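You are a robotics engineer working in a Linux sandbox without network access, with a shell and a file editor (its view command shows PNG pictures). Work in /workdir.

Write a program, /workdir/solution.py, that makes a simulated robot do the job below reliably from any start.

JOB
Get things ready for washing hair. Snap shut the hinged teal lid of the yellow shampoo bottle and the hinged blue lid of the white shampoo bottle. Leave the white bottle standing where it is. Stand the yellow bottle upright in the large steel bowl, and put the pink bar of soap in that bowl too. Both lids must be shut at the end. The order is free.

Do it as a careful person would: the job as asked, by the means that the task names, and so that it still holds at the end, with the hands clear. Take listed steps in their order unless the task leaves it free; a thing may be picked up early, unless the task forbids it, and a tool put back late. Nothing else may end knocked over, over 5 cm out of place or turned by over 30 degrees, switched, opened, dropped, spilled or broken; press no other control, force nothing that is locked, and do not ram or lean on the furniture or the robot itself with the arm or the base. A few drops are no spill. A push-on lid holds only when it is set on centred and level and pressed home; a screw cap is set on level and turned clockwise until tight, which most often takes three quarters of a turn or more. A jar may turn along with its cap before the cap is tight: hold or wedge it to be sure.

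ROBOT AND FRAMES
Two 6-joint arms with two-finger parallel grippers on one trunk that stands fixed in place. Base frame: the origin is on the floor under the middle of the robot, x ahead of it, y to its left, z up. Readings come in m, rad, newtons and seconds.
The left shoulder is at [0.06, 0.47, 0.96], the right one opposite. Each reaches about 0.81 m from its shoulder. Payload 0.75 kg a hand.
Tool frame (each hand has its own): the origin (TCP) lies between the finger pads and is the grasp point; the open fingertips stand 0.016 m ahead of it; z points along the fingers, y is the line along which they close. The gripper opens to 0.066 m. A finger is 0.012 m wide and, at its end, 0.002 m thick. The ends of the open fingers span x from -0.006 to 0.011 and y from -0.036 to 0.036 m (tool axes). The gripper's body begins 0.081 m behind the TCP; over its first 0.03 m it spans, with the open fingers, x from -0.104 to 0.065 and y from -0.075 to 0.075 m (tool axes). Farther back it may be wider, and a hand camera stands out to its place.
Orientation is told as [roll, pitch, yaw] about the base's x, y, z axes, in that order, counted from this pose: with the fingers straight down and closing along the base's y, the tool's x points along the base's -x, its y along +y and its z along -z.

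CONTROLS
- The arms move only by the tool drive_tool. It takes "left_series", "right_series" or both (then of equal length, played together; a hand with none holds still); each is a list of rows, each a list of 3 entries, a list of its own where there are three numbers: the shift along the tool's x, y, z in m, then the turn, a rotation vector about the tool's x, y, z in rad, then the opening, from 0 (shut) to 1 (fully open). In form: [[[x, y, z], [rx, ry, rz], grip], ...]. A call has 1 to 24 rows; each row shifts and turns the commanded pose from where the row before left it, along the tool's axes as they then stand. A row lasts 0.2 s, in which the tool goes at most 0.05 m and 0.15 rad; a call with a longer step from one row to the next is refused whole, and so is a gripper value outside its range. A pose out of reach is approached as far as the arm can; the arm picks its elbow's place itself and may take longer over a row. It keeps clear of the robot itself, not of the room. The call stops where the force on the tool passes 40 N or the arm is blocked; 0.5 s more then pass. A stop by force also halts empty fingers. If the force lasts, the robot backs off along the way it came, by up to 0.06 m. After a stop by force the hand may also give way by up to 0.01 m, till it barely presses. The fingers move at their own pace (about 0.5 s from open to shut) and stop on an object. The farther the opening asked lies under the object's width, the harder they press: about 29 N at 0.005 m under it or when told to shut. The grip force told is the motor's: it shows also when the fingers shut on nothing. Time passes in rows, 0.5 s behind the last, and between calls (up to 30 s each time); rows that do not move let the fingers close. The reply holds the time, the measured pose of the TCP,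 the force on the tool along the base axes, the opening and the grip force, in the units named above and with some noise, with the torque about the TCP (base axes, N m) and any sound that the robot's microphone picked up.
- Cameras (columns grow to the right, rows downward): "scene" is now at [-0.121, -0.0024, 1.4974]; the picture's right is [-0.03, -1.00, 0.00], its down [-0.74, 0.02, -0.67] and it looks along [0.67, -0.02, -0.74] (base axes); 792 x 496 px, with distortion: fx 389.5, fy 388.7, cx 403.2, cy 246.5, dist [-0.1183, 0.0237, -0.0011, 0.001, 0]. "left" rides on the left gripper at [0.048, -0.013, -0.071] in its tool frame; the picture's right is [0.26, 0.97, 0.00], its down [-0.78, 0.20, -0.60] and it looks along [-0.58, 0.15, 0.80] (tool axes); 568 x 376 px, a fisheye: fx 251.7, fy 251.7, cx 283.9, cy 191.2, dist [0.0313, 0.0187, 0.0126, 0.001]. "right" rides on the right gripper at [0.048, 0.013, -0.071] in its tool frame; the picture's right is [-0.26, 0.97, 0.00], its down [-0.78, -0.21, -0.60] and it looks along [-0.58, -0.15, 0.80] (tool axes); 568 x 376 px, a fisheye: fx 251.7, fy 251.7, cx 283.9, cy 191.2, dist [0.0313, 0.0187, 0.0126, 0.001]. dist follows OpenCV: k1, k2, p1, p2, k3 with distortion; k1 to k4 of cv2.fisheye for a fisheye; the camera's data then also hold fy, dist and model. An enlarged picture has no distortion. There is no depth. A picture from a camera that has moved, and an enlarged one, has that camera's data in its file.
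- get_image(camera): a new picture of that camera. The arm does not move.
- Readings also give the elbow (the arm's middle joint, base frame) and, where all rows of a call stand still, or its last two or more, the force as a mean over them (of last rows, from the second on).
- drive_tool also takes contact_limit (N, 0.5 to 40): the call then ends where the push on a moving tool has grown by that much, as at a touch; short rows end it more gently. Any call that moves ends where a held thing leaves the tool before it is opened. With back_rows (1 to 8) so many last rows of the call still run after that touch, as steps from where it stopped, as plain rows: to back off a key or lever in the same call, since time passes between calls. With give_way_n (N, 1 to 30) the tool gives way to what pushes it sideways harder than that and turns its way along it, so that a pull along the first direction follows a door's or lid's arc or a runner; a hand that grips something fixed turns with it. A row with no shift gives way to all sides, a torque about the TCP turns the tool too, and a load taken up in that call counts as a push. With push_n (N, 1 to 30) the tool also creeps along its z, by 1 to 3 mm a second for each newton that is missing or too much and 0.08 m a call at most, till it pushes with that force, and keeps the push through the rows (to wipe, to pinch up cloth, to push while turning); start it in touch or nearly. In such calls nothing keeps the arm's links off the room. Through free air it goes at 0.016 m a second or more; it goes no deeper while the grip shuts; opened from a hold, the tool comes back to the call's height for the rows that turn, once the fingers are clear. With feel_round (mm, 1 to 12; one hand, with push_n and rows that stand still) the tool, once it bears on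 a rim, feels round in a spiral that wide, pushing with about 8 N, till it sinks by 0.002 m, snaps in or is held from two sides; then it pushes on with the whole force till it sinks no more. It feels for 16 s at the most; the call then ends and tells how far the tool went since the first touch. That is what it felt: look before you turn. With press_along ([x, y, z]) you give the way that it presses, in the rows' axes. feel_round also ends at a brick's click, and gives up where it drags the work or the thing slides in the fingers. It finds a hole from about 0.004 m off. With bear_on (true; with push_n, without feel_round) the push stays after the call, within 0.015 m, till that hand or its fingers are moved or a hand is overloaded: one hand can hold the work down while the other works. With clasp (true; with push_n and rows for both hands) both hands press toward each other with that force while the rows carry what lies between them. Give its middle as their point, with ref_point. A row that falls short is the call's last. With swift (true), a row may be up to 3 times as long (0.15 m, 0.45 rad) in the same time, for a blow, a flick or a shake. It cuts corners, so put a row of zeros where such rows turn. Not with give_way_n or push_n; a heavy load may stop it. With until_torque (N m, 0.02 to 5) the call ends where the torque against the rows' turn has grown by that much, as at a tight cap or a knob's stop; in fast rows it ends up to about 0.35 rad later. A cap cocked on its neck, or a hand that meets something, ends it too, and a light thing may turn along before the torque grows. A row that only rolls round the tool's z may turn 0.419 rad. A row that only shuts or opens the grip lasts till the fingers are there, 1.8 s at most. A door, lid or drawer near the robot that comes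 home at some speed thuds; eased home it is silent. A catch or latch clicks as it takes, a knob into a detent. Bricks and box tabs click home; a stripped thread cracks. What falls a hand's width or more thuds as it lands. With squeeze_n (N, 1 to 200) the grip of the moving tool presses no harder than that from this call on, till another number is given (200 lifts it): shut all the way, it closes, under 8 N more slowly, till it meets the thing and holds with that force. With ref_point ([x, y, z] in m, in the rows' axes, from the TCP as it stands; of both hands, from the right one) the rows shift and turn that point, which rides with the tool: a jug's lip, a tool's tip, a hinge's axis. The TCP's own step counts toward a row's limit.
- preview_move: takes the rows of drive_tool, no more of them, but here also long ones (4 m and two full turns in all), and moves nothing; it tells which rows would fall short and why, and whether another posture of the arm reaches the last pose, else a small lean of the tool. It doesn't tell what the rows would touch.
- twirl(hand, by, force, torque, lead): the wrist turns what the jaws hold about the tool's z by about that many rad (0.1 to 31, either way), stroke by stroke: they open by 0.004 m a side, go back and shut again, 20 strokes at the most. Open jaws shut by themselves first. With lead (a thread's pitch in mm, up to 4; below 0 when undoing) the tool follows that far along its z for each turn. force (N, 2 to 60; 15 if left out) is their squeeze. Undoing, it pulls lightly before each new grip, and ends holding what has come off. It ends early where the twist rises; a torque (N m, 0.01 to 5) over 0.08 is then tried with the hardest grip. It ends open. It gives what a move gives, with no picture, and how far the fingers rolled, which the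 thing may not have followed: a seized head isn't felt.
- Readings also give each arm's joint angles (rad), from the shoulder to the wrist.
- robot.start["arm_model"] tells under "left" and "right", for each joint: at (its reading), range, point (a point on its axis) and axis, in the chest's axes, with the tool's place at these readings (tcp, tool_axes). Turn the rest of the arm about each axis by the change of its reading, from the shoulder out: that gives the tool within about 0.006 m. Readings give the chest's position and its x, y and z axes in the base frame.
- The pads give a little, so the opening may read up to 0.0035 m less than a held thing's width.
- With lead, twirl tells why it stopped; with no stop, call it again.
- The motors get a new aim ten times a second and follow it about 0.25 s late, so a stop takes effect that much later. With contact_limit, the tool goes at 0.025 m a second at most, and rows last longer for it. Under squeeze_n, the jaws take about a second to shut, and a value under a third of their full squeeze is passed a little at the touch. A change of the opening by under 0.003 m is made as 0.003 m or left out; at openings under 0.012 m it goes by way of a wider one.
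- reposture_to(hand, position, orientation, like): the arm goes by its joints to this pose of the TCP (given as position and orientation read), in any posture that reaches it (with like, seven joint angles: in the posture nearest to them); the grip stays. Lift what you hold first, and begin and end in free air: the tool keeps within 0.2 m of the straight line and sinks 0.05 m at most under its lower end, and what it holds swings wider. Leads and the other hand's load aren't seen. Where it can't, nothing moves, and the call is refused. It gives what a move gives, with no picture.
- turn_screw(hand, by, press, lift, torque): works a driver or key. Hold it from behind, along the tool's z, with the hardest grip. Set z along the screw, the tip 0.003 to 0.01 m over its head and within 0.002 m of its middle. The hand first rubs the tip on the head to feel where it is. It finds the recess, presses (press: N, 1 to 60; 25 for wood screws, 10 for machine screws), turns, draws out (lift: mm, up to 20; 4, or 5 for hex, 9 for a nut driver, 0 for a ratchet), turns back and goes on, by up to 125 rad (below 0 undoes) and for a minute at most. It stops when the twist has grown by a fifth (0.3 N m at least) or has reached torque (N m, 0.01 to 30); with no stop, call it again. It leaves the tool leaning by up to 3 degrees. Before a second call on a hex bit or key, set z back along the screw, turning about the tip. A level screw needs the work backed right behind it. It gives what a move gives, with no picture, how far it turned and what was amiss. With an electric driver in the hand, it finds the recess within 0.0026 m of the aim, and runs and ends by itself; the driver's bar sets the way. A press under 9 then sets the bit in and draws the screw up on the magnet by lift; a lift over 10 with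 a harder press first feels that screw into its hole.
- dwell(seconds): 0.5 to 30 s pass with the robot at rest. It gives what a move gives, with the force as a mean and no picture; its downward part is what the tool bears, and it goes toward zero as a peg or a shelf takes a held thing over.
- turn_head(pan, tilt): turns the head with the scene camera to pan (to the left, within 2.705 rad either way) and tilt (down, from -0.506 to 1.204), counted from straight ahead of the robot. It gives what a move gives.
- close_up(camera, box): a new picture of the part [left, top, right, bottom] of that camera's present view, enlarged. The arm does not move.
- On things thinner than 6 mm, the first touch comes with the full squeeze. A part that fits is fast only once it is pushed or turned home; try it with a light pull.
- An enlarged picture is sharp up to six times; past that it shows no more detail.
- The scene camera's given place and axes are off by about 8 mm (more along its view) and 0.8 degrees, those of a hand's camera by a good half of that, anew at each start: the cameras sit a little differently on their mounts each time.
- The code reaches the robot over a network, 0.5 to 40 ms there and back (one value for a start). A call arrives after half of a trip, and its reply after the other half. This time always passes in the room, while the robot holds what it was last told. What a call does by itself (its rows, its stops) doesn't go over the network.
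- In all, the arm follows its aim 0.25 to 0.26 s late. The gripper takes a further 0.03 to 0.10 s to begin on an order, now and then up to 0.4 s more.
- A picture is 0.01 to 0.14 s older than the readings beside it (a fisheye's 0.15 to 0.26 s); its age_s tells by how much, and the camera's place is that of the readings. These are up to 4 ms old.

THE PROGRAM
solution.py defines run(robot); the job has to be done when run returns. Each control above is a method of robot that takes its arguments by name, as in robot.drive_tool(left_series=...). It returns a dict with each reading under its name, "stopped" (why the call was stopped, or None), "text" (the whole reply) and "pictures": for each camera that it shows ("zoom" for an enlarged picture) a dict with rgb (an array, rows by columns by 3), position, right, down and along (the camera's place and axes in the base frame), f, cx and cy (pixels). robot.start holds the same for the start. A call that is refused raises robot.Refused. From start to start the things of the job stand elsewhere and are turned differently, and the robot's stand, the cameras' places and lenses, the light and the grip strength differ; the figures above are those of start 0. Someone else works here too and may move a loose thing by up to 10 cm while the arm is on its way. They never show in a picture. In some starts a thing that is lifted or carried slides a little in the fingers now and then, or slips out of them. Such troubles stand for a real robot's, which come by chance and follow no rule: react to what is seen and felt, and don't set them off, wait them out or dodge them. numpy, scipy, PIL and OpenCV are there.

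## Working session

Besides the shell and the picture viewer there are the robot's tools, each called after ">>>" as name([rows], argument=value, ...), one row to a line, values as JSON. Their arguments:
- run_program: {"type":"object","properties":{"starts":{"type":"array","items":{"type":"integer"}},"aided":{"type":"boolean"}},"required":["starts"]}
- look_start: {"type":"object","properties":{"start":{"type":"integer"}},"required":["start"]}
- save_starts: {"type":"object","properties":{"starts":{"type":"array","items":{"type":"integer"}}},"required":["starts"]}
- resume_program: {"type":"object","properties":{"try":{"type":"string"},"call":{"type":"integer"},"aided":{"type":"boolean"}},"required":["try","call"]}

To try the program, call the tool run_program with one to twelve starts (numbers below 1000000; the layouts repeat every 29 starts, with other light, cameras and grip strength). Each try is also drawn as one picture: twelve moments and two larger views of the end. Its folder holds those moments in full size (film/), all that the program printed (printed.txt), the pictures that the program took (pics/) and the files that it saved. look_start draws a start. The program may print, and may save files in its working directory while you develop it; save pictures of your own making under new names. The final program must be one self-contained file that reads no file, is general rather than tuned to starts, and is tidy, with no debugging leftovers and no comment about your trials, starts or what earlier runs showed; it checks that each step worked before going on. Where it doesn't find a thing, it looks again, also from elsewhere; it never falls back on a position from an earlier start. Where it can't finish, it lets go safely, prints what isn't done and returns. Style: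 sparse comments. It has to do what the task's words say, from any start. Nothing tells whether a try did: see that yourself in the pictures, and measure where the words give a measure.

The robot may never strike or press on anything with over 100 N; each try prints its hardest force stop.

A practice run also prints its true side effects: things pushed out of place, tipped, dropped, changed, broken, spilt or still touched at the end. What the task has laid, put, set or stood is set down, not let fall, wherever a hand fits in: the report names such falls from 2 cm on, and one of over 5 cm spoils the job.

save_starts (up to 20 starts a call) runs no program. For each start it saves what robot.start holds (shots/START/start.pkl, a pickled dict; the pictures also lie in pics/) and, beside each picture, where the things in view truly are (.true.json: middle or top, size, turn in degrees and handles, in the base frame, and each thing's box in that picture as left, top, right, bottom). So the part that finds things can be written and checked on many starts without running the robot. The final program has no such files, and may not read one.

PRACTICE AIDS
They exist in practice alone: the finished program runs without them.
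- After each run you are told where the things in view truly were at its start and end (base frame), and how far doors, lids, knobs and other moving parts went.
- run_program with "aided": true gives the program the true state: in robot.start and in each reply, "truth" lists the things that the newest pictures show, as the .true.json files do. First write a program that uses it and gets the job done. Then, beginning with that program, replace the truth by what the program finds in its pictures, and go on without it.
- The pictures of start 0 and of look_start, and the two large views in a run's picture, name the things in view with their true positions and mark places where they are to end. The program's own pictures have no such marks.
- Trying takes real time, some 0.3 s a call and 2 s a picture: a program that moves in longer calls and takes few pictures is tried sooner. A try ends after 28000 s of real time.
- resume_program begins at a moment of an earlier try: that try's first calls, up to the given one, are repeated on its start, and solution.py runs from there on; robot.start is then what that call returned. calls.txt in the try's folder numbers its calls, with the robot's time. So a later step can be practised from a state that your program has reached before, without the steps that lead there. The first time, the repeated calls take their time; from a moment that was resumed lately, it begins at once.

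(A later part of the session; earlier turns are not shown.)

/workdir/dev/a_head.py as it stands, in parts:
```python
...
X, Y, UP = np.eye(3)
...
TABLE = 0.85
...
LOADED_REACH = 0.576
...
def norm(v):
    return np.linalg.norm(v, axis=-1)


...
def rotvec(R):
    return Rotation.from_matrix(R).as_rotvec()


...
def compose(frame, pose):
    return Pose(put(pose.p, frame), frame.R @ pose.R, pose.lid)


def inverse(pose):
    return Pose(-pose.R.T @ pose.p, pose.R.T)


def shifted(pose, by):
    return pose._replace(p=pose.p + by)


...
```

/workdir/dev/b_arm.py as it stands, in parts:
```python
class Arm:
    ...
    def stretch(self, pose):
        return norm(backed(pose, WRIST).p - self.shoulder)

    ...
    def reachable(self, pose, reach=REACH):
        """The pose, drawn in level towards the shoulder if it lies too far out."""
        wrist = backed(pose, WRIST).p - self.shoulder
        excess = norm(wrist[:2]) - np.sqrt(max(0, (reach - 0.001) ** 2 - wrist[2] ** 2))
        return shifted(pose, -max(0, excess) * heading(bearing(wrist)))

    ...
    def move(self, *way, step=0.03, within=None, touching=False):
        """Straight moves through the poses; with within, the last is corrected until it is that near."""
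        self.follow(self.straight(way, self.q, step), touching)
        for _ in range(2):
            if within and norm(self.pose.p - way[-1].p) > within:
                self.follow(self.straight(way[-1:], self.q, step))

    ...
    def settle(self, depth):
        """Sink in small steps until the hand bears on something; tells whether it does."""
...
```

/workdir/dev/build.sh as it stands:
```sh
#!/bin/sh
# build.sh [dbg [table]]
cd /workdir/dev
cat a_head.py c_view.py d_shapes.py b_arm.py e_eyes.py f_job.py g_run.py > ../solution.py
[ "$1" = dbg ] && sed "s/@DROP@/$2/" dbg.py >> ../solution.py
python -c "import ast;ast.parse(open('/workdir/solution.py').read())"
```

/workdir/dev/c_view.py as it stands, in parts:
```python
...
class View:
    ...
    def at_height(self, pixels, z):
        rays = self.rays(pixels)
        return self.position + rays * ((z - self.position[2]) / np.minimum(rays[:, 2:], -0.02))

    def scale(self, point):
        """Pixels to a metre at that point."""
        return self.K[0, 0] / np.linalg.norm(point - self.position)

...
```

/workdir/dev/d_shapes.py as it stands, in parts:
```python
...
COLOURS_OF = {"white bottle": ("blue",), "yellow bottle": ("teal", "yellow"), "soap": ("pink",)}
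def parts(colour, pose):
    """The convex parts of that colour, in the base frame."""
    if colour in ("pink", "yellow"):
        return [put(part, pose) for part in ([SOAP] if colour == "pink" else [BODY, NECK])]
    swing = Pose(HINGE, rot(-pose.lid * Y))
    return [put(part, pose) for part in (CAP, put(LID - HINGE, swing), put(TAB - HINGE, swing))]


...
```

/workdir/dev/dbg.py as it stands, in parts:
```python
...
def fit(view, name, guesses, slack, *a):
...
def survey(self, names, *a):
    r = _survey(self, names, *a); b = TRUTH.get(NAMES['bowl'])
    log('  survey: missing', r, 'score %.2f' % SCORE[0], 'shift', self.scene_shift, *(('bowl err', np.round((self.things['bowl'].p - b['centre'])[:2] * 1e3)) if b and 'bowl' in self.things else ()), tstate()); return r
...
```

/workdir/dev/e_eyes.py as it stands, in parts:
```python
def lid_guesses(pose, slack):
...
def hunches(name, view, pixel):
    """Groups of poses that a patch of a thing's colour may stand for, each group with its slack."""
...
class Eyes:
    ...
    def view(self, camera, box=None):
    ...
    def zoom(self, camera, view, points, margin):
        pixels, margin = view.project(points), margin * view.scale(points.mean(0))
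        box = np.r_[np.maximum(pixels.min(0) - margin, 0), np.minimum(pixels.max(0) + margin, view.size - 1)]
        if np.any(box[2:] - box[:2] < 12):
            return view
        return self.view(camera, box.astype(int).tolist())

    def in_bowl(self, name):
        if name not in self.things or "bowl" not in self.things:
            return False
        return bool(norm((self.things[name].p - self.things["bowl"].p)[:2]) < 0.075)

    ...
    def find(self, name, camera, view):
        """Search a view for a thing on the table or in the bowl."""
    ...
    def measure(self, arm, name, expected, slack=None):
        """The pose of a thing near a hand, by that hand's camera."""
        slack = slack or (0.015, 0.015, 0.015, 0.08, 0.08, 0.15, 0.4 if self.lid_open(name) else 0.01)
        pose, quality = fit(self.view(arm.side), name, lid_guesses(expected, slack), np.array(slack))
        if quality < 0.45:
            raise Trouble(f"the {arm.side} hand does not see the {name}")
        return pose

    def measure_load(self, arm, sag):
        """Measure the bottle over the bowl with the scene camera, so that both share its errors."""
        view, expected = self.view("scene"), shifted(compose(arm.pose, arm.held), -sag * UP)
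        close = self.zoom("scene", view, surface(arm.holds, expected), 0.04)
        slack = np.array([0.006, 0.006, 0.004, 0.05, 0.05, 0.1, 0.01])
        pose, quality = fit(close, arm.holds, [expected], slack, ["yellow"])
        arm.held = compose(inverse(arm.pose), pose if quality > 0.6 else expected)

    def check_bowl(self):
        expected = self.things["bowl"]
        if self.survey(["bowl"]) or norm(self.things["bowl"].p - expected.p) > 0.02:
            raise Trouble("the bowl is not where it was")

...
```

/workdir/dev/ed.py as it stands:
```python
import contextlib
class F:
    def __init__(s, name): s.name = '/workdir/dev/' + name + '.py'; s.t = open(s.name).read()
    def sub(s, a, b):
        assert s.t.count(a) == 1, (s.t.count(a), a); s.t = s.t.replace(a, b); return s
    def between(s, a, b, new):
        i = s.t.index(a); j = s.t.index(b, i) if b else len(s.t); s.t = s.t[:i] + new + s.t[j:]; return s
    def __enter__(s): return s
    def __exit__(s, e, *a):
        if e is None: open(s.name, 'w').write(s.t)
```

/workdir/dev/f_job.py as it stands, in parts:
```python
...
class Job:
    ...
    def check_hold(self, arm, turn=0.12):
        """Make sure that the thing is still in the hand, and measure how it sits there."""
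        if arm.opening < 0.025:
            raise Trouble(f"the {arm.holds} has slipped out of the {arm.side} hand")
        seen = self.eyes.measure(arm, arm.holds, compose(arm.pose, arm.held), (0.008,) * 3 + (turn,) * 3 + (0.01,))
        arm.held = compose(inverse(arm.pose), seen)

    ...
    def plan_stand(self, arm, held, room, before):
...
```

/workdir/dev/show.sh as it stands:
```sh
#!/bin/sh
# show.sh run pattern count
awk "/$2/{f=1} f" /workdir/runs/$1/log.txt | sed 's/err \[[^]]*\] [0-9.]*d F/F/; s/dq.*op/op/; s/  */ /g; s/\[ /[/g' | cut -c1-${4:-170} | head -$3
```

>>> run_program(starts=[129,126,120,130,131,132,133,134,135,136,137,138], aided=true)

```text
start 129: the program ran to its end; ended at 180 s after 137 calls; force stops 0; side effects: none; picture: runs/028_start129/film.png
truly, at the start (base frame, m): shampoo bottle flip lid middle [0.552, -0.29, 1.066], turned to 100.0 degrees (shut 0.0, open 150.0); junior shampoo bottle flip lid middle [0.546, 0.279, 1.064], turned to 110.0 degrees (shut 0.0, open 150.0); junior shampoo bottle middle [0.577, 0.287, 0.947], turned 104.0 degrees; steel mixing bowl middle [0.511, -0.101, 0.912], turned -86.0 degrees; bar of soap middle [0.463, 0.213, 0.865], turned -130.0 degrees; shampoo bottle middle [0.58, -0.29, 0.947], turned 90.0 degrees
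truly, at the end (base frame, m): shampoo bottle flip lid middle [0.58, -0.29, 1.05], turned to -0.0 degrees (shut 0.0, open 150.0); junior shampoo bottle flip lid middle [0.5, -0.082, 1.054], turned to -0.0 degrees (shut 0.0, open 150.0); junior shampoo bottle middle [0.499, -0.081, 0.951], turned 44.0 degrees; steel mixing bowl middle [0.511, -0.101, 0.912], turned -86.0 degrees; bar of soap middle [0.533, -0.121, 0.869], turned 47.0 degrees
truly, parts that move: shampoo bottle flip lid turns from 0 (shut) to 150 (open) degrees: 100 at the start, -0 to 100 on the way, -0 at the end; junior shampoo bottle flip lid turns from 0 (shut) to 150 (open) degrees: 110 at the start, -0 to 110 on the way, -0 at the end; right table drawer slides from 0 (shut) to 320 (open) mm: 0 at the start, 0 to 0 on the way, 0 at the end; left bulb wall of the blue bottle slides from 0 (shut) to 4 (open) mm: -0 at the start, -0 to -0 on the way, -0 at the end; right bulb wall of the blue bottle slides from 0 (shut) to 4 (open) mm: -0 at the start, -0 to -0 on the way, -0 at the end; left table drawer slides from 0 (shut) to 320 (open) mm: 0 at the start, 0 to 0 on the way, 0 at the end; left bulb wall of the serum bottle slides from 0 (shut) to 4 (open) mm: -0 at the start, -0 to -0 on the way, -0 at the end
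Done.

start 126: the program ran to its end; ended at 169 s after 138 calls; force stops 0; side effects: none; picture: runs/028_start126/film.png
truly, at the start (base frame, m): shampoo bottle flip lid middle [0.502, -0.29, 1.066], turned to 100.0 degrees (shut 0.0, open 150.0); junior shampoo bottle flip lid middle [0.519, 0.214, 1.064], turned to 110.0 degrees (shut 0.0, open 150.0); junior shampoo bottle middle [0.549, 0.223, 0.947], turned 106.0 degrees; steel mixing bowl middle [0.474, -0.059, 0.912], turned 79.0 degrees; bar of soap middle [0.435, 0.21, 0.865], turned 139.0 degrees; shampoo bottle middle [0.53, -0.29, 0.947], turned 90.0 degrees
truly, at the end (base frame, m): shampoo bottle flip lid middle [0.53, -0.29, 1.05], turned to -0.0 degrees (shut 0.0, open 150.0); junior shampoo bottle flip lid middle [0.449, -0.075, 1.055], turned to -0.0 degrees (shut 0.0, open 150.0); junior shampoo bottle middle [0.457, -0.07, 0.952], turned 124.0 degrees; steel mixing bowl middle [0.474, -0.059, 0.912], turned 79.0 degrees; bar of soap middle [0.508, -0.039, 0.874], turned 121.0 degrees
truly, parts that move: shampoo bottle flip lid turns from 0 (shut) to 150 (open) degrees: 100 at the start, -0 to 100 on the way, -0 at the end; junior shampoo bottle flip lid turns from 0 (shut) to 150 (open) degrees: 110 at the start, -0 to 110 on the way, -0 at the end; right table drawer slides from 0 (shut) to 320 (open) mm: 0 at the start, 0 to 0 on the way, 0 at the end; left bulb wall of the blue bottle slides from 0 (shut) to 4 (open) mm: -0 at the start, -0 to -0 on the way, -0 at the end; right bulb wall of the blue bottle slides from 0 (shut) to 4 (open) mm: -0 at the start, -0 to -0 on the way, -0 at the end; left table drawer slides from 0 (shut) to 320 (open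) mm: 0 at the start, 0 to 0 on the way, 0 at the end
Done.

start 120: the program ran to its end; ended at 224 s after 185 calls; force stops 6, the hardest at 40 N; side effects: none; picture: runs/028_start120/film.png
truly, at the start (base frame, m): shampoo bottle flip lid middle [0.552, -0.29, 1.066], turned to 100.0 degrees (shut 0.0, open 150.0); junior shampoo bottle flip lid middle [0.632, 0.242, 1.064], turned to 110.0 degrees (shut 0.0, open 150.0); junior shampoo bottle middle [0.62, 0.213, 0.947], turned -22.0 degrees; steel mixing bowl middle [0.535, -0.093, 0.912], turned 90.0 degrees; bar of soap middle [0.443, 0.101, 0.865], turned -104.0 degrees
truly, at the end (base frame, m): shampoo bottle flip lid middle [0.581, -0.29, 1.05], turned to -0.0 degrees (shut 0.0, open 150.0); junior shampoo bottle flip lid middle [0.516, -0.075, 1.054], turned to -0.0 degrees (shut 0.0, open 150.0); junior shampoo bottle middle [0.516, -0.075, 0.951], turned 16.0 degrees; steel mixing bowl middle [0.536, -0.093, 0.912], turned 91.0 degrees; bar of soap middle [0.558, -0.113, 0.869], turned -134.0 degrees
truly, parts that move: shampoo bottle flip lid turns from 0 (shut) to 150 (open) degrees: 100 at the start, -0 to 100 on the way, -0 at the end; junior shampoo bottle flip lid turns from 0 (shut) to 150 (open) degrees: 110 at the start, -0 to 110 on the way, -0 at the end; right table drawer slides from 0 (shut) to 320 (open) mm: 0 at the start, 0 to 0 on the way, 0 at the end; left bulb wall of the blue bottle slides from 0 (shut) to 4 (open) mm: -0 at the start, -0 to -0 on the way, -0 at the end; right bulb wall of the blue bottle slides from 0 (shut) to 4 (open) mm: -0 at the start, -0 to -0 on the way, -0 at the end; left table drawer slides from 0 (shut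) to 320 (open) mm: 0 at the start, 0 to 0 on the way, 0 at the end; left bulb wall of the serum bottle slides from 0 (shut) to 4 (open) mm: -0 at the start, -0 to -0 on the way, -0 at the end
Trouble: the yellow bottle's lid did not click
Trouble: the left arm did not get there: stopped in row 4 (left hand): the force on the tool passed its limit at 40 N (the readings are from after the stop); the commanded pose is now the measured one
Trouble: the left arm did not get there: stopped in row 4 (left hand): the force on the tool passed its limit at 40 N (the readings are from after the stop); the commanded pose is now the measured one
Trouble: the left arm did not get there: stopped in row 5 (left hand): the force on the tool passed its limit at 40 N (the readings are from after the stop); the commanded pose is now the measured one
Done.

start 130: the program ran to its end; ended at 156 s after 123 calls; force stops 0; side effects: none; picture: runs/028_start130/film.png
truly, at the start (base frame, m): shampoo bottle flip lid middle [0.502, -0.24, 1.066], turned to 100.0 degrees (shut 0.0, open 150.0); junior shampoo bottle flip lid middle [0.535, 0.398, 1.064], turned to 110.0 degrees (shut 0.0, open 150.0); junior shampoo bottle middle [0.557, 0.375, 0.947], turned 44.0 degrees; steel mixing bowl middle [0.52, 0.0, 0.912], turned -90.0 degrees; bar of soap middle [0.531, 0.23, 0.865], turned -166.0 degrees; shampoo bottle middle [0.53, -0.24, 0.947], turned 90.0 degrees
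truly, at the end (base frame, m): shampoo bottle flip lid middle [0.53, -0.24, 1.05], turned to -0.0 degrees (shut 0.0, open 150.0); junior shampoo bottle flip lid middle [0.54, 0.014, 1.054], turned to -0.0 degrees (shut 0.0, open 150.0); junior shampoo bottle middle [0.54, 0.015, 0.951], turned -44.0 degrees; steel mixing bowl middle [0.52, 0.0, 0.912], turned -90.0 degrees; bar of soap middle [0.505, -0.022, 0.869], turned 139.0 degrees
truly, parts that move: shampoo bottle flip lid turns from 0 (shut) to 150 (open) degrees: 100 at the start, -0 to 100 on the way, -0 at the end; junior shampoo bottle flip lid turns from 0 (shut) to 150 (open) degrees: 110 at the start, -0 to 110 on the way, -0 at the end; right table drawer slides from 0 (shut) to 320 (open) mm: 0 at the start, 0 to 0 on the way, 0 at the end; left bulb wall of the blue bottle slides from 0 (shut) to 4 (open) mm: -0 at the start, -0 to -0 on the way, -0 at the end; left table drawer slides from 0 (shut) to 320 (open) mm: 0 at the start, 0 to 0 on the way, 0 at the end; left bulb wall of the serum bottle slides from 0 (shut) to 4 (open) mm: -0 at the start, -0 to -0 on the way, -0 at the end; right bulb wall of the serum bottle slides from 0 (shut) to 4 (open) mm: -0 at the start, -0 to -0 on the way, -0 at the end; right bulb wall of the blue bottle slides from 0 (shut) to 4 (open) mm: -0 at the start, -0 to -0 on the way, -0 at the end
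Done.

start 131: the program ran to its end; ended at 172 s after 134 calls; force stops 0; side effects: none; picture: runs/028_start131/film.png
truly, at the start (base frame, m): shampoo bottle flip lid middle [0.502, -0.24, 1.066], turned to 100.0 degrees (shut 0.0, open 150.0); junior shampoo bottle flip lid middle [0.55, 0.17, 1.064], turned to 110.0 degrees (shut 0.0, open 150.0); junior shampoo bottle middle [0.575, 0.189, 0.947], turned 128.0 degrees; steel mixing bowl middle [0.52, 0.0, 0.912], turned -90.0 degrees; bar of soap middle [0.434, 0.206, 0.865], turned -119.0 degrees; shampoo bottle middle [0.53, -0.24, 0.947], turned 90.0 degrees
truly, at the end (base frame, m): shampoo bottle flip lid middle [0.53, -0.24, 1.05], turned to -0.0 degrees (shut 0.0, open 150.0); junior shampoo bottle flip lid middle [0.539, 0.017, 1.054], turned to -0.0 degrees (shut 0.0, open 150.0); junior shampoo bottle middle [0.539, 0.016, 0.951], turned 133.0 degrees; steel mixing bowl middle [0.52, 0.0, 0.912], turned -90.0 degrees; bar of soap middle [0.506, -0.021, 0.869], turned -45.0 degrees
truly, parts that move: shampoo bottle flip lid turns from 0 (shut) to 150 (open) degrees: 100 at the start, 0 to 100 on the way, -0 at the end; junior shampoo bottle flip lid turns from 0 (shut) to 150 (open) degrees: 110 at the start, 0 to 110 on the way, -0 at the end; right table drawer slides from 0 (shut) to 320 (open) mm: 0 at the start, 0 to 0 on the way, 0 at the end; right bulb wall of the blue bottle slides from 0 (shut) to 4 (open) mm: -0 at the start, -0 to -0 on the way, -0 at the end; left bulb wall of the blue bottle slides from 0 (shut) to 4 (open) mm: -0 at the start, -0 to -0 on the way, -0 at the end; left table drawer slides from 0 (shut) to 320 (open) mm: 0 at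 the start, 0 to 0 on the way, 0 at the end
Trouble: the left hand does not see the soap
Done.

start 132: the program ran to its end; ended at 161 s after 128 calls; force stops 0; side effects: none; picture: runs/028_start132/film.png
truly, at the start (base frame, m): shampoo bottle flip lid middle [0.452, -0.29, 1.066], turned to 100.0 degrees (shut 0.0, open 150.0); junior shampoo bottle flip lid middle [0.518, 0.294, 1.064], turned to 110.0 degrees (shut 0.0, open 150.0); junior shampoo bottle middle [0.548, 0.286, 0.947], turned 74.0 degrees; steel mixing bowl middle [0.42, -0.079, 0.912], turned -176.0 degrees; bar of soap middle [0.349, 0.168, 0.865], turned -110.0 degrees; shampoo bottle middle [0.48, -0.29, 0.947], turned 90.0 degrees
truly, at the end (base frame, m): shampoo bottle flip lid middle [0.48, -0.29, 1.05], turned to -0.0 degrees (shut 0.0, open 150.0); junior shampoo bottle flip lid middle [0.445, -0.059, 1.054], turned to -0.0 degrees (shut 0.0, open 150.0); junior shampoo bottle middle [0.445, -0.059, 0.951], turned 113.0 degrees; steel mixing bowl middle [0.42, -0.079, 0.912], turned -176.0 degrees; bar of soap middle [0.406, -0.095, 0.869], turned -56.0 degrees; shampoo bottle middle [0.48, -0.29, 0.947], turned 90.0 degrees
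truly, parts that move: shampoo bottle flip lid turns from 0 (shut) to 150 (open) degrees: 100 at the start, 0 to 100 on the way, -0 at the end; junior shampoo bottle flip lid turns from 0 (shut) to 150 (open) degrees: 110 at the start, -0 to 110 on the way, -0 at the end; right table drawer slides from 0 (shut) to 320 (open) mm: 0 at the start, 0 to 0 on the way, 0 at the end; left bulb wall of the blue bottle slides from 0 (shut) to 4 (open) mm: -0 at the start, -0 to -0 on the way, -0 at the end; right bulb wall of the blue bottle slides from 0 (shut) to 4 (open) mm: -0 at the start, -0 to -0 on the way, -0 at the end; left table drawer slides from 0 (shut) to 320 (open) mm: 0 at the start, 0 to 0 on the way, 0 at the end; left bulb wall of the serum bottle slides from 0 (shut) to 4 (open) mm: -0 at the start, -0 to -0 on the way, -0 at the end
Done.

start 133: the program ran to its end; ended at 162 s after 127 calls; force stops 0; side effects: none; picture: runs/028_start133/film.png
truly, at the start (base frame, m): shampoo bottle flip lid middle [0.552, -0.19, 1.066], turned to 100.0 degrees (shut 0.0, open 150.0); junior shampoo bottle flip lid middle [0.544, 0.215, 1.064], turned to 110.0 degrees (shut 0.0, open 150.0); junior shampoo bottle middle [0.573, 0.228, 0.947], turned 114.0 degrees; steel mixing bowl middle [0.534, 0.034, 0.912], turned -176.0 degrees; bar of soap middle [0.454, 0.273, 0.865], turned 135.0 degrees
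truly, at the end (base frame, m): shampoo bottle flip lid middle [0.58, -0.19, 1.05], turned to -0.0 degrees (shut 0.0, open 150.0); junior shampoo bottle flip lid middle [0.553, 0.067, 1.054], turned to -0.0 degrees (shut 0.0, open 150.0); junior shampoo bottle middle [0.553, 0.067, 0.951], turned 149.0 degrees; steel mixing bowl middle [0.535, 0.036, 0.912], turned -177.0 degrees; bar of soap middle [0.532, 0.021, 0.869], turned 147.0 degrees
truly, parts that move: shampoo bottle flip lid turns from 0 (shut) to 150 (open) degrees: 100 at the start, -0 to 100 on the way, -0 at the end; junior shampoo bottle flip lid turns from 0 (shut) to 150 (open) degrees: 110 at the start, -0 to 110 on the way, -0 at the end; right table drawer slides from 0 (shut) to 320 (open) mm: 0 at the start, 0 to 0 on the way, 0 at the end; left bulb wall of the blue bottle slides from 0 (shut) to 4 (open) mm: -0 at the start, -0 to -0 on the way, -0 at the end; right bulb wall of the blue bottle slides from 0 (shut) to 4 (open) mm: -0 at the start, -0 to -0 on the way, -0 at the end; left table drawer slides from 0 (shut) to 320 (open) mm: 0 at the start, 0 to 0 on the way, 0 at the end
Done.

start 134: the program ran to its end; ended at 208 s after 169 calls; force stops 0; side effects: none; picture: runs/028_start134/film.png
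truly, at the start (base frame, m): shampoo bottle flip lid middle [0.602, -0.24, 1.066], turned to 100.0 degrees (shut 0.0, open 150.0); junior shampoo bottle flip lid middle [0.631, 0.308, 1.064], turned to 110.0 degrees (shut 0.0, open 150.0); junior shampoo bottle middle [0.634, 0.277, 0.947], turned 5.0 degrees; steel mixing bowl middle [0.602, -0.018, 0.912], turned 3.0 degrees; bar of soap middle [0.487, 0.325, 0.865], turned -114.0 degrees
truly, at the end (base frame, m): shampoo bottle flip lid middle [0.631, -0.24, 1.05], turned to -0.0 degrees (shut 0.0, open 150.0); junior shampoo bottle flip lid middle [0.588, 0.001, 1.054], turned to -0.0 degrees (shut 0.0, open 150.0); junior shampoo bottle middle [0.588, 0.001, 0.951], turned 28.0 degrees; steel mixing bowl middle [0.603, -0.017, 0.912], turned 3.0 degrees; bar of soap middle [0.623, -0.039, 0.869], turned -137.0 degrees
truly, parts that move: shampoo bottle flip lid turns from 0 (shut) to 150 (open) degrees: 100 at the start, -0 to 100 on the way, -0 at the end; junior shampoo bottle flip lid turns from 0 (shut) to 150 (open) degrees: 110 at the start, -0 to 110 on the way, -0 at the end; right table drawer slides from 0 (shut) to 320 (open) mm: 0 at the start, 0 to 0 on the way, 0 at the end; left bulb wall of the blue bottle slides from 0 (shut) to 4 (open) mm: -0 at the start, -0 to -0 on the way, -0 at the end; left table drawer slides from 0 (shut) to 320 (open) mm: 0 at the start, 0 to 0 on the way, 0 at the end; left bulb wall of the serum bottle slides from 0 (shut) to 4 (open) mm: -0 at the start, -0 to -0 on the way, -0 at the end; right bulb wall of the blue bottle slides from 0 (shut) to 4 (open) mm: -0 at the start, -0 to -0 on the way, -0 at the end
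Done.

start 135: the program ran to its end; ended at 158 s after 130 calls; force stops 0; side effects: none; picture: runs/028_start135/film.png
truly, at the start (base frame, m): shampoo bottle flip lid middle [0.552, -0.19, 1.066], turned to 100.0 degrees (shut 0.0, open 150.0); junior shampoo bottle flip lid middle [0.501, 0.271, 1.064], turned to 110.0 degrees (shut 0.0, open 150.0); junior shampoo bottle middle [0.529, 0.285, 0.947], turned 116.0 degrees; steel mixing bowl middle [0.536, 0.058, 0.912], turned -177.0 degrees; bar of soap middle [0.433, 0.309, 0.865], turned 114.0 degrees
truly, at the end (base frame, m): shampoo bottle flip lid middle [0.58, -0.19, 1.05], turned to -0.0 degrees (shut 0.0, open 150.0); junior shampoo bottle flip lid middle [0.555, 0.073, 1.054], turned to -0.0 degrees (shut 0.0, open 150.0); junior shampoo bottle middle [0.555, 0.073, 0.951], turned 139.0 degrees; steel mixing bowl middle [0.536, 0.058, 0.912], turned -177.0 degrees; bar of soap middle [0.513, 0.04, 0.869], turned 128.0 degrees
truly, parts that move: shampoo bottle flip lid turns from 0 (shut) to 150 (open) degrees: 100 at the start, 0 to 100 on the way, -0 at the end; junior shampoo bottle flip lid turns from 0 (shut) to 150 (open) degrees: 110 at the start, -0 to 110 on the way, -0 at the end; right table drawer slides from 0 (shut) to 320 (open) mm: 0 at the start, 0 to 0 on the way, 0 at the end; right bulb wall of the blue bottle slides from 0 (shut) to 4 (open) mm: -0 at the start, -0 to -0 on the way, -0 at the end; left bulb wall of the blue bottle slides from 0 (shut) to 4 (open) mm: -0 at the start, -0 to -0 on the way, -0 at the end; left table drawer slides from 0 (shut) to 320 (open) mm: 0 at the start, 0 to 0 on the way, 0 at the end
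Done.

start 136: the program ran to its end; ended at 196 s after 155 calls; force stops 0; side effects: none; picture: runs/028_start136/film.png
truly, at the start (base frame, m): shampoo bottle flip lid middle [0.402, -0.34, 1.066], turned to 100.0 degrees (shut 0.0, open 150.0); junior shampoo bottle flip lid middle [0.433, 0.262, 1.064], turned to 110.0 degrees (shut 0.0, open 150.0); junior shampoo bottle middle [0.402, 0.265, 0.947], turned -95.0 degrees; steel mixing bowl middle [0.357, -0.122, 0.912], turned -86.0 degrees; bar of soap middle [0.334, 0.144, 0.865], turned -100.0 degrees; shampoo bottle middle [0.43, -0.34, 0.947], turned 90.0 degrees; left bulb wall of the serum bottle middle [0.591, 0.613, 0.948], slid to -0.0 (shut 0.0, open 0.004); right bulb wall of the serum bottle middle [0.589, 0.617, 0.948], slid to -0.0 (shut 0.0, open 0.004); dropper middle [0.59, 0.615, 0.898], turned -70.0 degrees; bottle cap middle [0.625, 0.34, 0.94], turned -72.0 degrees; bottle cap middle [0.645, 0.515, 0.925], turned -65.0 degrees; hair oil bottle middle [0.59, 0.615, 0.889], turned -70.0 degrees; teaspoon measure middle [0.608, -0.535, 0.852], turned -8.0 degrees; right table drawer middle [0.458, -0.45, 0.751], slid to 0.0 (shut 0.0, open 0.32); half-teaspoon measure middle [0.605, -0.586, 0.852], turned -2.0 degrees; vanilla extract bottle middle [0.625, 0.34, 0.897], turned -72.0 degrees
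truly, at the end (base frame, m): shampoo bottle flip lid middle [0.43, -0.34, 1.05], turned to -0.0 degrees (shut 0.0, open 150.0); junior shampoo bottle flip lid middle [0.337, -0.13, 1.054], turned to -0.0 degrees (shut 0.0, open 150.0); junior shampoo bottle middle [0.337, -0.13, 0.951], turned -66.0 degrees; steel mixing bowl middle [0.357, -0.122, 0.912], turned -86.0 degrees; bar of soap middle [0.384, -0.113, 0.869], turned -70.0 degrees; shampoo bottle middle [0.43, -0.34, 0.947], turned 90.0 degrees; right bulb wall of the serum bottle middle [0.589, 0.617, 0.948], slid to -0.0 (shut 0.0, open 0.004); left bulb wall of the serum bottle middle [0.591, 0.613, 0.948], slid to -0.0 (shut 0.0, open 0.004)
truly, parts that move: shampoo bottle flip lid turns from 0 (shut) to 150 (open) degrees: 100 at the start, -0 to 100 on the way, -0 at the end; junior shampoo bottle flip lid turns from 0 (shut) to 150 (open) degrees: 110 at the start, -0 to 110 on the way, -0 at the end; left bulb wall of the serum bottle slides from 0 (shut) to 4 (open) mm: -0 at the start, -0 to -0 on the way, -0 at the end; right bulb wall of the serum bottle slides from 0 (shut) to 4 (open) mm: -0 at the start, -0 to -0 on the way, -0 at the end; right table drawer slides from 0 (shut) to 320 (open) mm: 0 at the start, 0 to 0 on the way, 0 at the end; right bulb wall of the blue bottle slides from 0 (shut) to 4 (open) mm: -0 at the start, -0 to -0 on the way, -0 at the end; left bulb wall of the blue bottle slides from 0 (shut) to 4 (open) mm: -0 at the start, -0 to -0 on the way, -0 at the end; left table drawer slides from 0 (shut) to 320 (open) mm: 0 at the start, 0 to 0 on the way, 0 at the end
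Trouble: the yellow bottle's lid has not swung over
Trouble: the left arm did not get there: stopped in row 4 (left hand): the held thing left the tool; the commanded pose is now the measured one
Done.

start 137: the program ran to its end; ended at 190 s after 150 calls; force stops 0; side effects: none; picture: runs/028_start137/film.png
truly, at the start (base frame, m): shampoo bottle flip lid middle [0.552, -0.29, 1.066], turned to 100.0 degrees (shut 0.0, open 150.0); junior shampoo bottle flip lid middle [0.601, 0.249, 1.064], turned to 110.0 degrees (shut 0.0, open 150.0); junior shampoo bottle middle [0.613, 0.22, 0.947], turned 23.0 degrees; steel mixing bowl middle [0.57, -0.05, 0.912], turned -90.0 degrees; bar of soap middle [0.449, 0.125, 0.865], turned 3.0 degrees; shampoo bottle middle [0.58, -0.29, 0.947], turned 90.0 degrees
truly, at the end (base frame, m): shampoo bottle flip lid middle [0.58, -0.29, 1.05], turned to -0.0 degrees (shut 0.0, open 150.0); junior shampoo bottle flip lid middle [0.553, -0.021, 1.054], turned to -0.0 degrees (shut 0.0, open 150.0); junior shampoo bottle middle [0.552, -0.02, 0.951], turned 32.0 degrees; steel mixing bowl middle [0.571, -0.05, 0.912], turned -90.0 degrees; bar of soap middle [0.591, -0.057, 0.869], turned -138.0 degrees
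truly, parts that move: shampoo bottle flip lid turns from 0 (shut) to 150 (open) degrees: 100 at the start, -0 to 100 on the way, -0 at the end; junior shampoo bottle flip lid turns from 0 (shut) to 150 (open) degrees: 110 at the start, 0 to 110 on the way, -0 at the end; right table drawer slides from 0 (shut) to 320 (open) mm: 0 at the start, 0 to 0 on the way, 0 at the end; right bulb wall of the blue bottle slides from 0 (shut) to 4 (open) mm: -0 at the start, -0 to -0 on the way, -0 at the end; left bulb wall of the blue bottle slides from 0 (shut) to 4 (open) mm: -0 at the start, -0 to -0 on the way, -0 at the end; left table drawer slides from 0 (shut) to 320 (open) mm: 0 at the start, 0 to 0 on the way, 0 at the end; left bulb wall of the serum bottle slides from 0 (shut) to 4 (open) mm: -0 at the start, -0 to -0 on the way, -0 at the end; right bulb wall of the serum bottle slides from 0 (shut) to 4 (open) mm: -0 at the start, -0 to -0 on the way, -0 at the end
Done.

start 138: the program ran to its end; ended at 189 s after 144 calls; force stops 0; side effects: none; picture: runs/028_start138/film.png
truly, at the start (base frame, m): shampoo bottle flip lid middle [0.602, -0.34, 1.066], turned to 100.0 degrees (shut 0.0, open 150.0); junior shampoo bottle flip lid middle [0.546, 0.237, 1.064], turned to 110.0 degrees (shut 0.0, open 150.0); junior shampoo bottle middle [0.568, 0.26, 0.947], turned 135.0 degrees; steel mixing bowl middle [0.561, -0.099, 0.912], turned -14.0 degrees; bar of soap middle [0.49, 0.145, 0.865], turned -112.0 degrees
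truly, at the end (base frame, m): shampoo bottle flip lid middle [0.631, -0.34, 1.05], turned to -0.0 degrees (shut 0.0, open 150.0); junior shampoo bottle flip lid middle [0.543, -0.086, 1.054], turned to -0.0 degrees (shut 0.0, open 150.0); junior shampoo bottle middle [0.543, -0.086, 0.951], turned 42.0 degrees; steel mixing bowl middle [0.561, -0.099, 0.912], turned -14.0 degrees; bar of soap middle [0.585, -0.116, 0.869], turned -126.0 degrees
truly, parts that move: shampoo bottle flip lid turns from 0 (shut) to 150 (open) degrees: 100 at the start, -0 to 100 on the way, -0 at the end; junior shampoo bottle flip lid turns from 0 (shut) to 150 (open) degrees: 110 at the start, -0 to 110 on the way, -0 at the end; right table drawer slides from 0 (shut) to 320 (open) mm: 0 at the start, 0 to 0 on the way, 0 at the end; left bulb wall of the blue bottle slides from 0 (shut) to 4 (open) mm: -0 at the start, -0 to -0 on the way, -0 at the end; left table drawer slides from 0 (shut) to 320 (open) mm: 0 at the start, 0 to 0 on the way, 0 at the end; left bulb wall of the serum bottle slides from 0 (shut) to 4 (open) mm: -0 at the start, -0 to -0 on the way, -0 at the end; right bulb wall of the serum bottle slides from 0 (shut) to 4 (open) mm: -0 at the start, -0 to -0 on the way, -0 at the end; right bulb wall of the blue bottle slides from 0 (shut) to 4 (open) mm: -0 at the start, -0 to -0 on the way, -0 at the end
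Done.
```

```bash
cd /workdir/dev; ./show.sh 028_start126 "> stand_bottle" 40 190 | grep -v white; awk '/> shut yellow/{n++} n>=1' ../runs/028_start120/log.txt | grep "nudge\|!!\|TROUBLE\|> shut\|> take_s[o]\|grip 1.0" | sed 's/  */ /g; s/the force on the tool passed.*one//' | cut -c1-120 | head -48
```

```text
> stand_bottle
 #101 l t=131.0 to [0.424 -0.087 1.189] F [-12. 24. -16.] q [0.84 -0.18 0.67 0.13] op 0.0429 y[0.428, -0.098, 1.096] y124 t8
 fit38 yellow bottle q=0.97 p [0.421 -0.087 1.191] yaw 34 up [-6.4 6.6] lid 2 moved [-1.7 0.8 2.3] | err [4.9 7.2 0.4] 0.9d lid -0.0 0.0s
 survey: missing [] score 0.62 shift [0.015 0.011 -0.003] bowl err [-2. -2.] y[0.429, -0.098, 1.096] y124 t8
 fit39 yellow bottle q=1.00 p [0.42 -0.093 1.192] yaw 35 up [-6. 2.8] lid 2 moved [-1.9 -5.9 2.5] | err [3.1 2.3 0.7] 1.0d lid -0.0 0.0s
 #107 l t=134.2 to [0.431 -0.09 1.095] F [16. -25. 2.] q [1.05 -0.17 0.54 0.2 ] op 0.0429 y[0.427, -0.094, 0.996] y125 t2
 #108 l t=136.5 to [0.431 -0.09 1.065] F [13. -21. -0.] q [1.14 -0.2 0.44 0.23] op 0.0408 s[0.487, -0.071, 0.869] y119 t11 y[0.433, -0.089, 0.974] y124 t7
 #109 l t=139.0 to [0.46 -0.068 1.049] F [14. -23. -2.] q [1.2 -0.05 0.37 0.07] op 0.0408 s[0.507, -0.04, 0.873] y120 t14 y[0.456, -0.072, 0.96] y124 t7
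 #110 nudge [455.1 -71.5 1049.7] [13. -22. -0.] 
 #111 nudge [455.1 -71. 1047.1] [14. -19. -1.] s[0.508, -0.039, 0.873] y121 t15 y[0.456, -0.072, 0.957] y124 t7
 #112 nudge [455.3 -70.4 1044.2] [12. -20. -0.] s[0.508, -0.039, 0.873] y121 t16 y[0.456, -0.071, 0.954] y124 t7
 #113 nudge [454.9 -70.2 1042.5] [12. -19. 0.] s[0.508, -0.039, 0.874] y121 t16 y[0.456, -0.071, 0.952] y124 t7
 #114 nudge [455.1 -70.4 1042.4] [14. -20. 2.] y[0.457, -0.071, 0.952] y124 t7
 #115 nudge [455.1 -70.5 1042.4] [13. -19. 2.] 
> let_go
> release
 #116 grip 1.0 0.0657 0.0 y[0.457, -0.07, 0.952] y124 t6
 fit40 yellow bottle q=0.90 p [0.456 -0.069 1.046] yaw 40 up [0.3 -3.6] lid 3 moved [3.8 5.1 -0.8] | err [6.6 5.9 -1.1] 6.3d lid -0.0 0.0s
 #118 l t=147.2 to [0.421 -0.022 1.089] F [11. -16. -1.] q [1.46 -0.05 0.32 0.06] op 0.0657 
> take_stock
 #119 l t=152.2 to [0.25 0.52 1.2 ] F [8. 2. 6.] q [1.52 0.02 2.06 -0.28] op 0.0657 
 fit42 yellow bottle q=0.94 p [0.452 -0.076 1.045] yaw 33 up [-1.2 -2.9] lid 5 moved [-4.3 -6.3 -1. ] | err [2.3 -0.5 -2.1] -1.0d lid -0.0 0.1s
 fit43 soap q=0.35 p [0.506 -0.006 0.867] yaw 147 up [5.3 2.9] lid 0 moved [7.6 -0.2 0.4] | err [-1.6 33. -6.6] 25.6d lid 0 0.1s
 survey: missing ['soap'] score 0.68 shift [0.015 0.011 -0.004] bowl err [-2. -2.] 
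 fit44 soap q=0.44 p [0.514 -0.018 0.869] yaw 113 up [-8.6 1.7] lid 0 moved [-1. -2.1 2.1] | err [5.9 21.1 -4.9] -7.7d lid 0 0.1s
 survey: missing ['soap'] score 0.68 shift [0.015 0.011 -0.004] bowl err [-2. -2.] 
 fit45 soap q=0.43 p [0.5 0.001 0.868] yaw 162 up [2. -9.3] lid 0 moved [10.3 -0.1 0.6] | err [-7.6 40.1 -6.4] 41.0d lid 0 0.1s
 survey: missing ['soap'] score 0.68 shift [0.015 0.011 -0.004] bowl err [-2. -2.] 
 #133 l t=162.5 to [0.3 0.3 1.15] F [-8. 8. -8.] q [1.46 -0.01 1.85 0.62] op 0.0657 
 survey: missing ['soap'] score 0.68 shift [0.015 0.011 -0.004] bowl err [-2. -2.] 
 #135 l t=165.7 to [0.47 0.33 1.15] F [-18. 4. -11.] q [0.97 0.15 1.81 -0.8 ] op 0.0657 
 fit46 soap q=0.41 p [0.508 -0.098 0.885] yaw -179 up [3.6 -0.9] lid 0 moved [27.1 -26.9 15.3] | err [-0.1 -59. 11.5] 60.3d lid 0 0.0s
 fit47 soap q=0.59 p [0.536 -0.081 0.849] yaw 92 up [-1.1 -1.1] lid 0 moved [55.3 -10. -20.9] | err [28.1 -42.1 -24.7] -29.0d lid 0 0.1s
 survey: missing [] score 0.68 shift [0.015 0.011 -0.004] bowl err [-2. -2.] 
 #138 l t=169.2 to [0.25 0.52 1.2 ] F [11. 0. 9.] q [1.5 0. 2.07 -0.26] op 0.0657 
> shut yellow bottle
 #52 nudge [ 610.1 201. 1085.3] [16. -8. 7.] 
 #53 nudge [ 610.5 200.1 1084.1] [14. -6. 8.] 
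 #54 nudge [ 611.2 199.7 1082.5] [13. -6. 9.] 
 #55 nudge [ 611.5 199.7 1079.3] [12. -6. 8.] ylid 8.6
 #56 nudge [ 612.1 199.2 1077. ] [10. -5. 9.] ylid 5.1
 #57 nudge [ 613.7 198.2 1076.5] [ 19. -10. 14.] y[0.621, 0.212, 0.948] y-22 t1 ylid 4.4
 #58 nudge [ 613.3 198.2 1076.1] [ 18. -10. 15.] y[0.621, 0.212, 0.947] y-22 t0 ylid 4.3
 #59 nudge [ 613.7 198. 1076. ] [ 16. -10. 16.] y[0.621, 0.212, 0.948] y-22 t1 ylid 4.2
 #60 nudge [ 613.4 198.3 1075.8] [ 14. -10. 17.] y[0.621, 0.212, 0.948] y-22 t0 ylid 4.1
 #61 nudge [ 613.5 198.3 1075.6] [15. -9. 18.] y[0.621, 0.212, 0.948] y-22 t1 ylid 3.9
 #62 nudge [ 613.3 199.2 1075.4] [15. -8. 21.] y[0.62, 0.212, 0.947] y-22 t0 ylid 3.8
 #63 nudge [ 614.6 200.3 1075.1] [15. -9. 20.] y[0.616, 0.203, 0.948] y-22 t6 ylid 4.7
 #64 nudge [ 613.9 201.2 1074.6] [16. -7. 22.] y[0.618, 0.207, 0.948] y-22 t4 ylid 4.2
 #65 nudge [ 614.1 201.4 1074.5] [14. -7. 23.] y[0.618, 0.207, 0.948] y-22 t3 ylid 4.1
 #66 nudge [ 615. 200.7 1074.4] [15. -7. 25.] y[0.618, 0.207, 0.948] y-22 t4 ylid 4.0
 #67 nudge [ 614.4 199.5 1074.4] [17. -7. 27.] ylid 3.8
 #68 nudge [ 614.3 199.3 1074.3] [17. -9. 30.] ylid 3.7
 #70 grip 1.0 0.066 0.1 
< shut TROUBLE the yellow bottle's lid did not click
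> shut yellow bottle
 #84 nudge [ 610.7 196.9 1076.6] [15. -7. 14.] y[0.621, 0.212, 0.948] y-22 t1 ylid 4.4
 #85 nudge [ 611. 196.4 1076.2] [16. -9. 19.] ylid 3.9
 #86 nudge [ 610.8 196.4 1075.8] [13. -8. 23.] ylid 3.7
 #87 nudge [ 611.3 195.6 1075.2] [13. -8. 25.] y[0.622, 0.211, 0.948] y-22 t1 ylid 3.3
 !! call 88 None click [14.1, -9.2, 26.8] [2.1, -0.7, 0.4]
 #88 nudge [ 612.4 195.8 1072.4] [14. -9. 27.] y[0.621, 0.212, 0.948] y-22 t1 ylid -0.0
 #90 grip 1.0 0.0657 0.1 
> take_soap
 #120 grip 1.0 0.0657 0.1 s[0.517, -0.007, 1.13] y-154 t92
 #131 grip 1.0 0.066 0.1 s[0.549, -0.081, 0.869] y-141 t180 b[0.536, -0.092, 0.912] y91 t0
 !! call 151 stopped in row 4 (left hand):  [-35.6, 4.7, -12.4] [1.1, 2.2, 0.7]
 !! call 152 stopped in row 4 (left hand):  [-18.9, 2.7, -5.3] [1.0, 1.9, 1.0]
< take_bottle TROUBLE the left arm did not get there: stopped in row 4 (left hand): 
 !! call 153 stopped in row 4 (left hand):  [-35.1, 3.8, -12.1] [0.9, 1.1, 0.2]
 !! call 154 stopped in row 4 (left hand):  [-36.3, 4.3, -11.7] [0.3, 0.7, 0.6]
< take_stock TROUBLE the left arm did not get there: stopped in row 4 (left hand): 
 !! call 155 stopped in row 4 (left hand):  [-34.1, 3.3, -11.7] [-0.6, 0.8, 1.1]
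 !! call 156 stopped in row 5 (left hand):  [-34.3, 3.7, -12.7] [1.2, 0.5, 0.4]
< take_stock TROUBLE the left arm did not get there: stopped in row 5 (left hand): 
 #171 nudge [ 526.6 -72.8 1055.1] [-5. 5. -0.] s[0.559, -0.114, 0.869] y-134 t168 y[0.52, -0.076, 0.957] y16 t3
 #172 nudge [ 527.2 -73.5 1054.9] [ 5. -6. 6.] y[0.521, -0.076, 0.957] y16 t3
 #173 grip 1.0 0.0657 0.0 s[0.558, -0.113, 0.869] y-134 t169 y[0.516, -0.075, 0.951] y16 t0
```

```bash
cd /workdir/dev; ./show.sh 028_start120 "> grasp yellow" 22 190 | grep -v white | sed 's/the force on the tool passed.*//'; python an_stand.py '028_*' 2>&1 | tail -14; cat an_stand.py
```

```text
> grasp yellow bottle
 #148 grip 0.0 0.0396 32.7 
 #149 l t=186.1 to [0.621 0.217 1.066] F [-33. 4. -10.] q [0.44 1.07 1.56 -1.32] op 0.0396 y[0.62, 0.214, 0.962] y-22 t1
 fit46 yellow bottle q=0.88 p [0.62 0.22 1.064] yaw -122 up [-0.9 -1.8] lid 1 moved [-2. 3.5 -1.5] | err [-0.5 7.9 4.3] -10.0d lid -0.0 0.0s
 !! call 151 stopped in row 4 (left hand): 
 !! call 152 stopped in row 4 (left hand): 
< take_bottle TROUBLE the left arm did not get there: stopped in row 4 (left hand): 
> take_stock
 !! call 153 stopped in row 4 (left hand): 
 !! call 154 stopped in row 4 (left hand): 
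< take_stock TROUBLE the left arm did not get there: stopped in row 4 (left hand): 
> take_stock
 !! call 155 stopped in row 4 (left hand): 
 !! call 156 stopped in row 5 (left hand): 
< take_stock TROUBLE the left arm did not get there: stopped in row 5 (left hand): 
> take_stock
 #157 l t=197.2 to [0.525 0.234 1.187] F [26. -3. 6.] q [0.84 1.03 1.6 -1.24] op 0.0396 y[0.524, 0.236, 1.092] y-21 t3
 fit48 soap q=0.67 p [0.549 -0.078 0.873] yaw 40 up [-3.7 4.4] lid 0 moved [4.3 8.1 0.4] | err [-0.2 3.4 4.5] 0.9d lid 0 0.0s
 fit49 soap q=0.68 p [0.549 -0.078 0.873] yaw 40 up [-3.7 4.4] lid 0 moved [4.3 8.1 0.3] | err [-0.1 3.3 4.4] 0.9d lid 0 0.1s
 survey: missing [] score 0.72 shift [0.004 -0.01 -0.003] bowl err [4. 2.] 
> stand_bottle
028_start120  pre [1, 5, 6] ['-1.2', '1.4'] | t 1,3, | hand [-4, 4, 1] ['-1.6', '2.'] | scene [0, 1, 1] ['-1.5', '2.'] | t 3,1,1,2,3,3
028_start126  pre [1, 2, 5] ['2.5', '6.2'] | t 1,1,2, | hand [5, 7, 0] ['-6.4', '6.6'] | scene [3, 2, 1] ['-6.', '2.8'] | t 8,8,2,7,7,7,7,7,7
028_start129  pre [-3, -12, 5] ['-2.7', '-1.1'] | t 1,2,1, | hand [-6, -4, 4] ['-0.8', '-1.1'] | scene [-6, 5, 1] ['1.6', '-0.1'] | t 3,1,1,3,3,4
028_start130  pre [-2, -2, -2] ['-3.1', '1.6'] | t 0,1,2, | hand [0, 1, -4] ['0.9', '-2.4'] | scene [1, -3, -1] ['-2.3', '-3.6'] | t 5,1,2,2,2,1
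028_start131  pre [-1, 1, 0] ['0.3', '1.4'] | t 5,4,5, | hand [-2, 2, 3] ['-9.3', '4.5'] | scene [-6, -3, 0] ['1.8', '-3.6'] | t 4,1,1,0,0,1,1
028_start132  pre [-10, -6, -15] ['1.1', '-4.'] | t 1,1,2, | hand [-3, -9, -13] ['-1.3', '0.4'] | scene [-1, 0, -5] ['3.1', '3.4'] | t 4,0,0,2,2,2,2
028_start133  pre [-6, -4, -6] ['-1.2', '1.9'] | t 1,1,2, | hand [0, -2, -12] ['-9.3', '4.'] | scene [1, -1, -3] ['-4.6', '6.6'] | t 8,8,3,2,4,5
028_start134  pre [4, 8, 9] ['-5.2', '3.5'] | t 0,1,2, | hand [-1, 4, 5] ['-1.', '2.3'] | scene [-1, 4, 0] ['-1.2', '2.6'] | t 3,2,1,1,2,2
028_start135  pre [6, 4, 9] ['3.1', '3.3'] | t 1,7,8, | hand [1, 9, 3] ['0.4', '-0.2'] | scene [2, 1, 0] ['0.7', '-5.1'] | t 6,2,2,4,4,4
028_start136  pre [1, 2, 4] ['1.6', '2.3'] | t 0,1,1, | hand [5, 5, -4] ['-0.8', '6.3'] | scene [2, -2, -4] ['-0.7', '5.8'] | t 6,1,1,0,1,1,1,1,1
028_start137  pre [6, 21, 14] ['-1.5', '6.'] | t 0,1,2, | hand [-7, 4, 13] ['-0.7', '-0.9'] | scene [-7, -4, 5] ['-2.3', '-7.'] | t 7,1,1,5,5
028_start138  pre [3, 0, 6] ['0.8', '-2.9'] | t 1,0, | hand [0, -2, -6] ['-0.4', '-0.6'] | scene [-2, 0, -6] ['4.9', '-0.5'] | t 6,1,3,3,2,2,3
import sys,glob,re
for f in sorted(sum([glob.glob('/workdir/runs/'+g+'/log.txt') for g in sys.argv[1:]],[])):
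    L=open(f).read().split('\n')
    idx=[i for i,l in enumerate(L) if l.startswith('> stand_bottle')]
    if not idx: continue
    i=idx[0]
    g=max(j for j in range(i) if L[j].startswith('> grasp yellow'))
    pre=[l for l in L[:g] if 'fit' in l and 'yellow' in l][-1]
    def up(l): return re.search(r'up \[([^]]*)\]',l).group(1).split()
    def err(l):
        m=re.search(r'\| err \[([^]]*)\]',l); return [round(float(x)) for x in m.group(1).split()] if m else None
    fits=[l for l in L[i:] if 'fit' in l and 'yellow' in l][:2]
    if len(fits)<2: continue
    r=next((j for j in range(i,len(L)) if L[j].startswith(('> release','< stand'))),len(L))
    T=lambda a,b:[m for l in L[a:b] for m in re.findall(r'y\[[^]]*\] y-?\d+ t(\d+)',l)]
    print(f.split('/')[-2][:13].ljust(13),'pre',err(pre),up(pre),'| t',''.join(x+',' for x in T(g,i)),'| hand',err(fits[0]),up(fits[0]),'| scene',err(fits[1]),up(fits[1]),'| t',','.join(T(i,r)))
```

```bash
cd /workdir/dev; cat > /tmp/e.py <<'EOF'
from ed import F
with F('e_eyes') as f:
    f.between("    def find(self, name, camera, view):", "    def survey(", '''    def find(self, name, camera, view):
        """Search a view for a thing on the table or in the bowl."""
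        known, blobs, fits = self.things.get(name), view.blobs(COLOURS_OF[name][0])[:4], [(None, 0.55)]
        if name == "soap" and self.in_bowl(name):
            # The rim and the bottle may leave no more than a glimpse of it.
            inside = [(pixel, area) for pixel, area in blobs
                      if norm((view.at_height(pixel, TABLE + 0.022)[0] - self.things["bowl"].p)[:2]) < 0.11]
            if inside:
                blobs, fits = inside, [(known, 0.8)]
        for pixel, area in blobs:
            for guesses, slack in hunches(name, view, pixel):
                p = guesses[0].p
                if area < (0.016 * view.scale(p)) ** 2 or not (0.15 < p[0] < 0.85 and abs(p[1]) < 0.7):
                    continue
                earlier = lid_guesses(known, slack) if known and norm(known.p - p) < 0.06 else []
                outline = np.vstack([part for colour in COLOURS_OF[name] for part in parts(colour, guesses[0])])
                close = self.zoom(camera, view, outline, 0.045)
                for some in filter(None, (earlier, earlier + guesses)):
                    pose, quality = fit(close, name, some, slack)
                    if quality > 0.85:
                        return pose
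                    fits.append((pose, quality))
            pose = max(fits, key=lambda found: found[1])[0]
            if pose:
                return pose
        return None

''')
with F('f_job') as f:
    f.sub('''                options.append((self.plan_stand(arm, inverse(grasp), room, before)[0] + 0.15 * swing ** 2, grasp))
''', '''                strain = max(0, arm.stretch(hand) - LOADED_REACH + 0.005)
                cost = self.plan_stand(arm, inverse(grasp), room, before)[0]
                options.append((cost + 0.15 * swing ** 2 + 80 * strain, grasp))
''')
    f.sub("arm.move(shifted(arm.taken_at, 0.02 * UP), step=0.008)", "arm.move(arm.reachable(shifted(arm.taken_at, 0.02 * UP)), step=0.008)")
    f.sub('''        self.check_hold(arm)
        self.eyes.check_bowl()
        self.eyes.measure_load(arm, arm.sag)
''', '''        self.check_hold(arm)
        seen = arm.held
        self.eyes.check_bowl()
        self.eyes.measure_load(arm, arm.sag)
''')
    f.sub('''        bears = arm.settle(0.03)
        miss = arm.pose.p - way[-1].p + 0.005 * UP
''', '''        goal = self.undo_turn(arm, seen, way[-1])
        bears = arm.settle(0.03)
        miss = arm.pose.p - goal.p + 0.005 * UP
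''')
    f.sub('''    def stand_bottle(self, arm):
''', '''    def undo_turn(self, arm, seen, goal):
        """Make up for a turn that the bowl's wall or the soap has given the bottle in the fingers."""
        with suppress(Trouble):
            now = self.eyes.measure(arm, arm.holds, compose(arm.pose, seen), (0.005,) * 3 + (0.1, 0.1, 0.05, 0.01))
            change = compose(compose(seen, inverse(now)), arm.pose)
            if 0.04 < norm(rotvec(change.R)) < 0.25:
                goal, arm.held = compose(goal, change), compose(inverse(change), arm.held)
                arm.move(goal, step=0.004, touching=True)
        return goal

    def stand_bottle(self, arm):
''')
EOF
PYTHONPATH=. python /tmp/e.py; ./build.sh dbg
```

```text
(no output)
```

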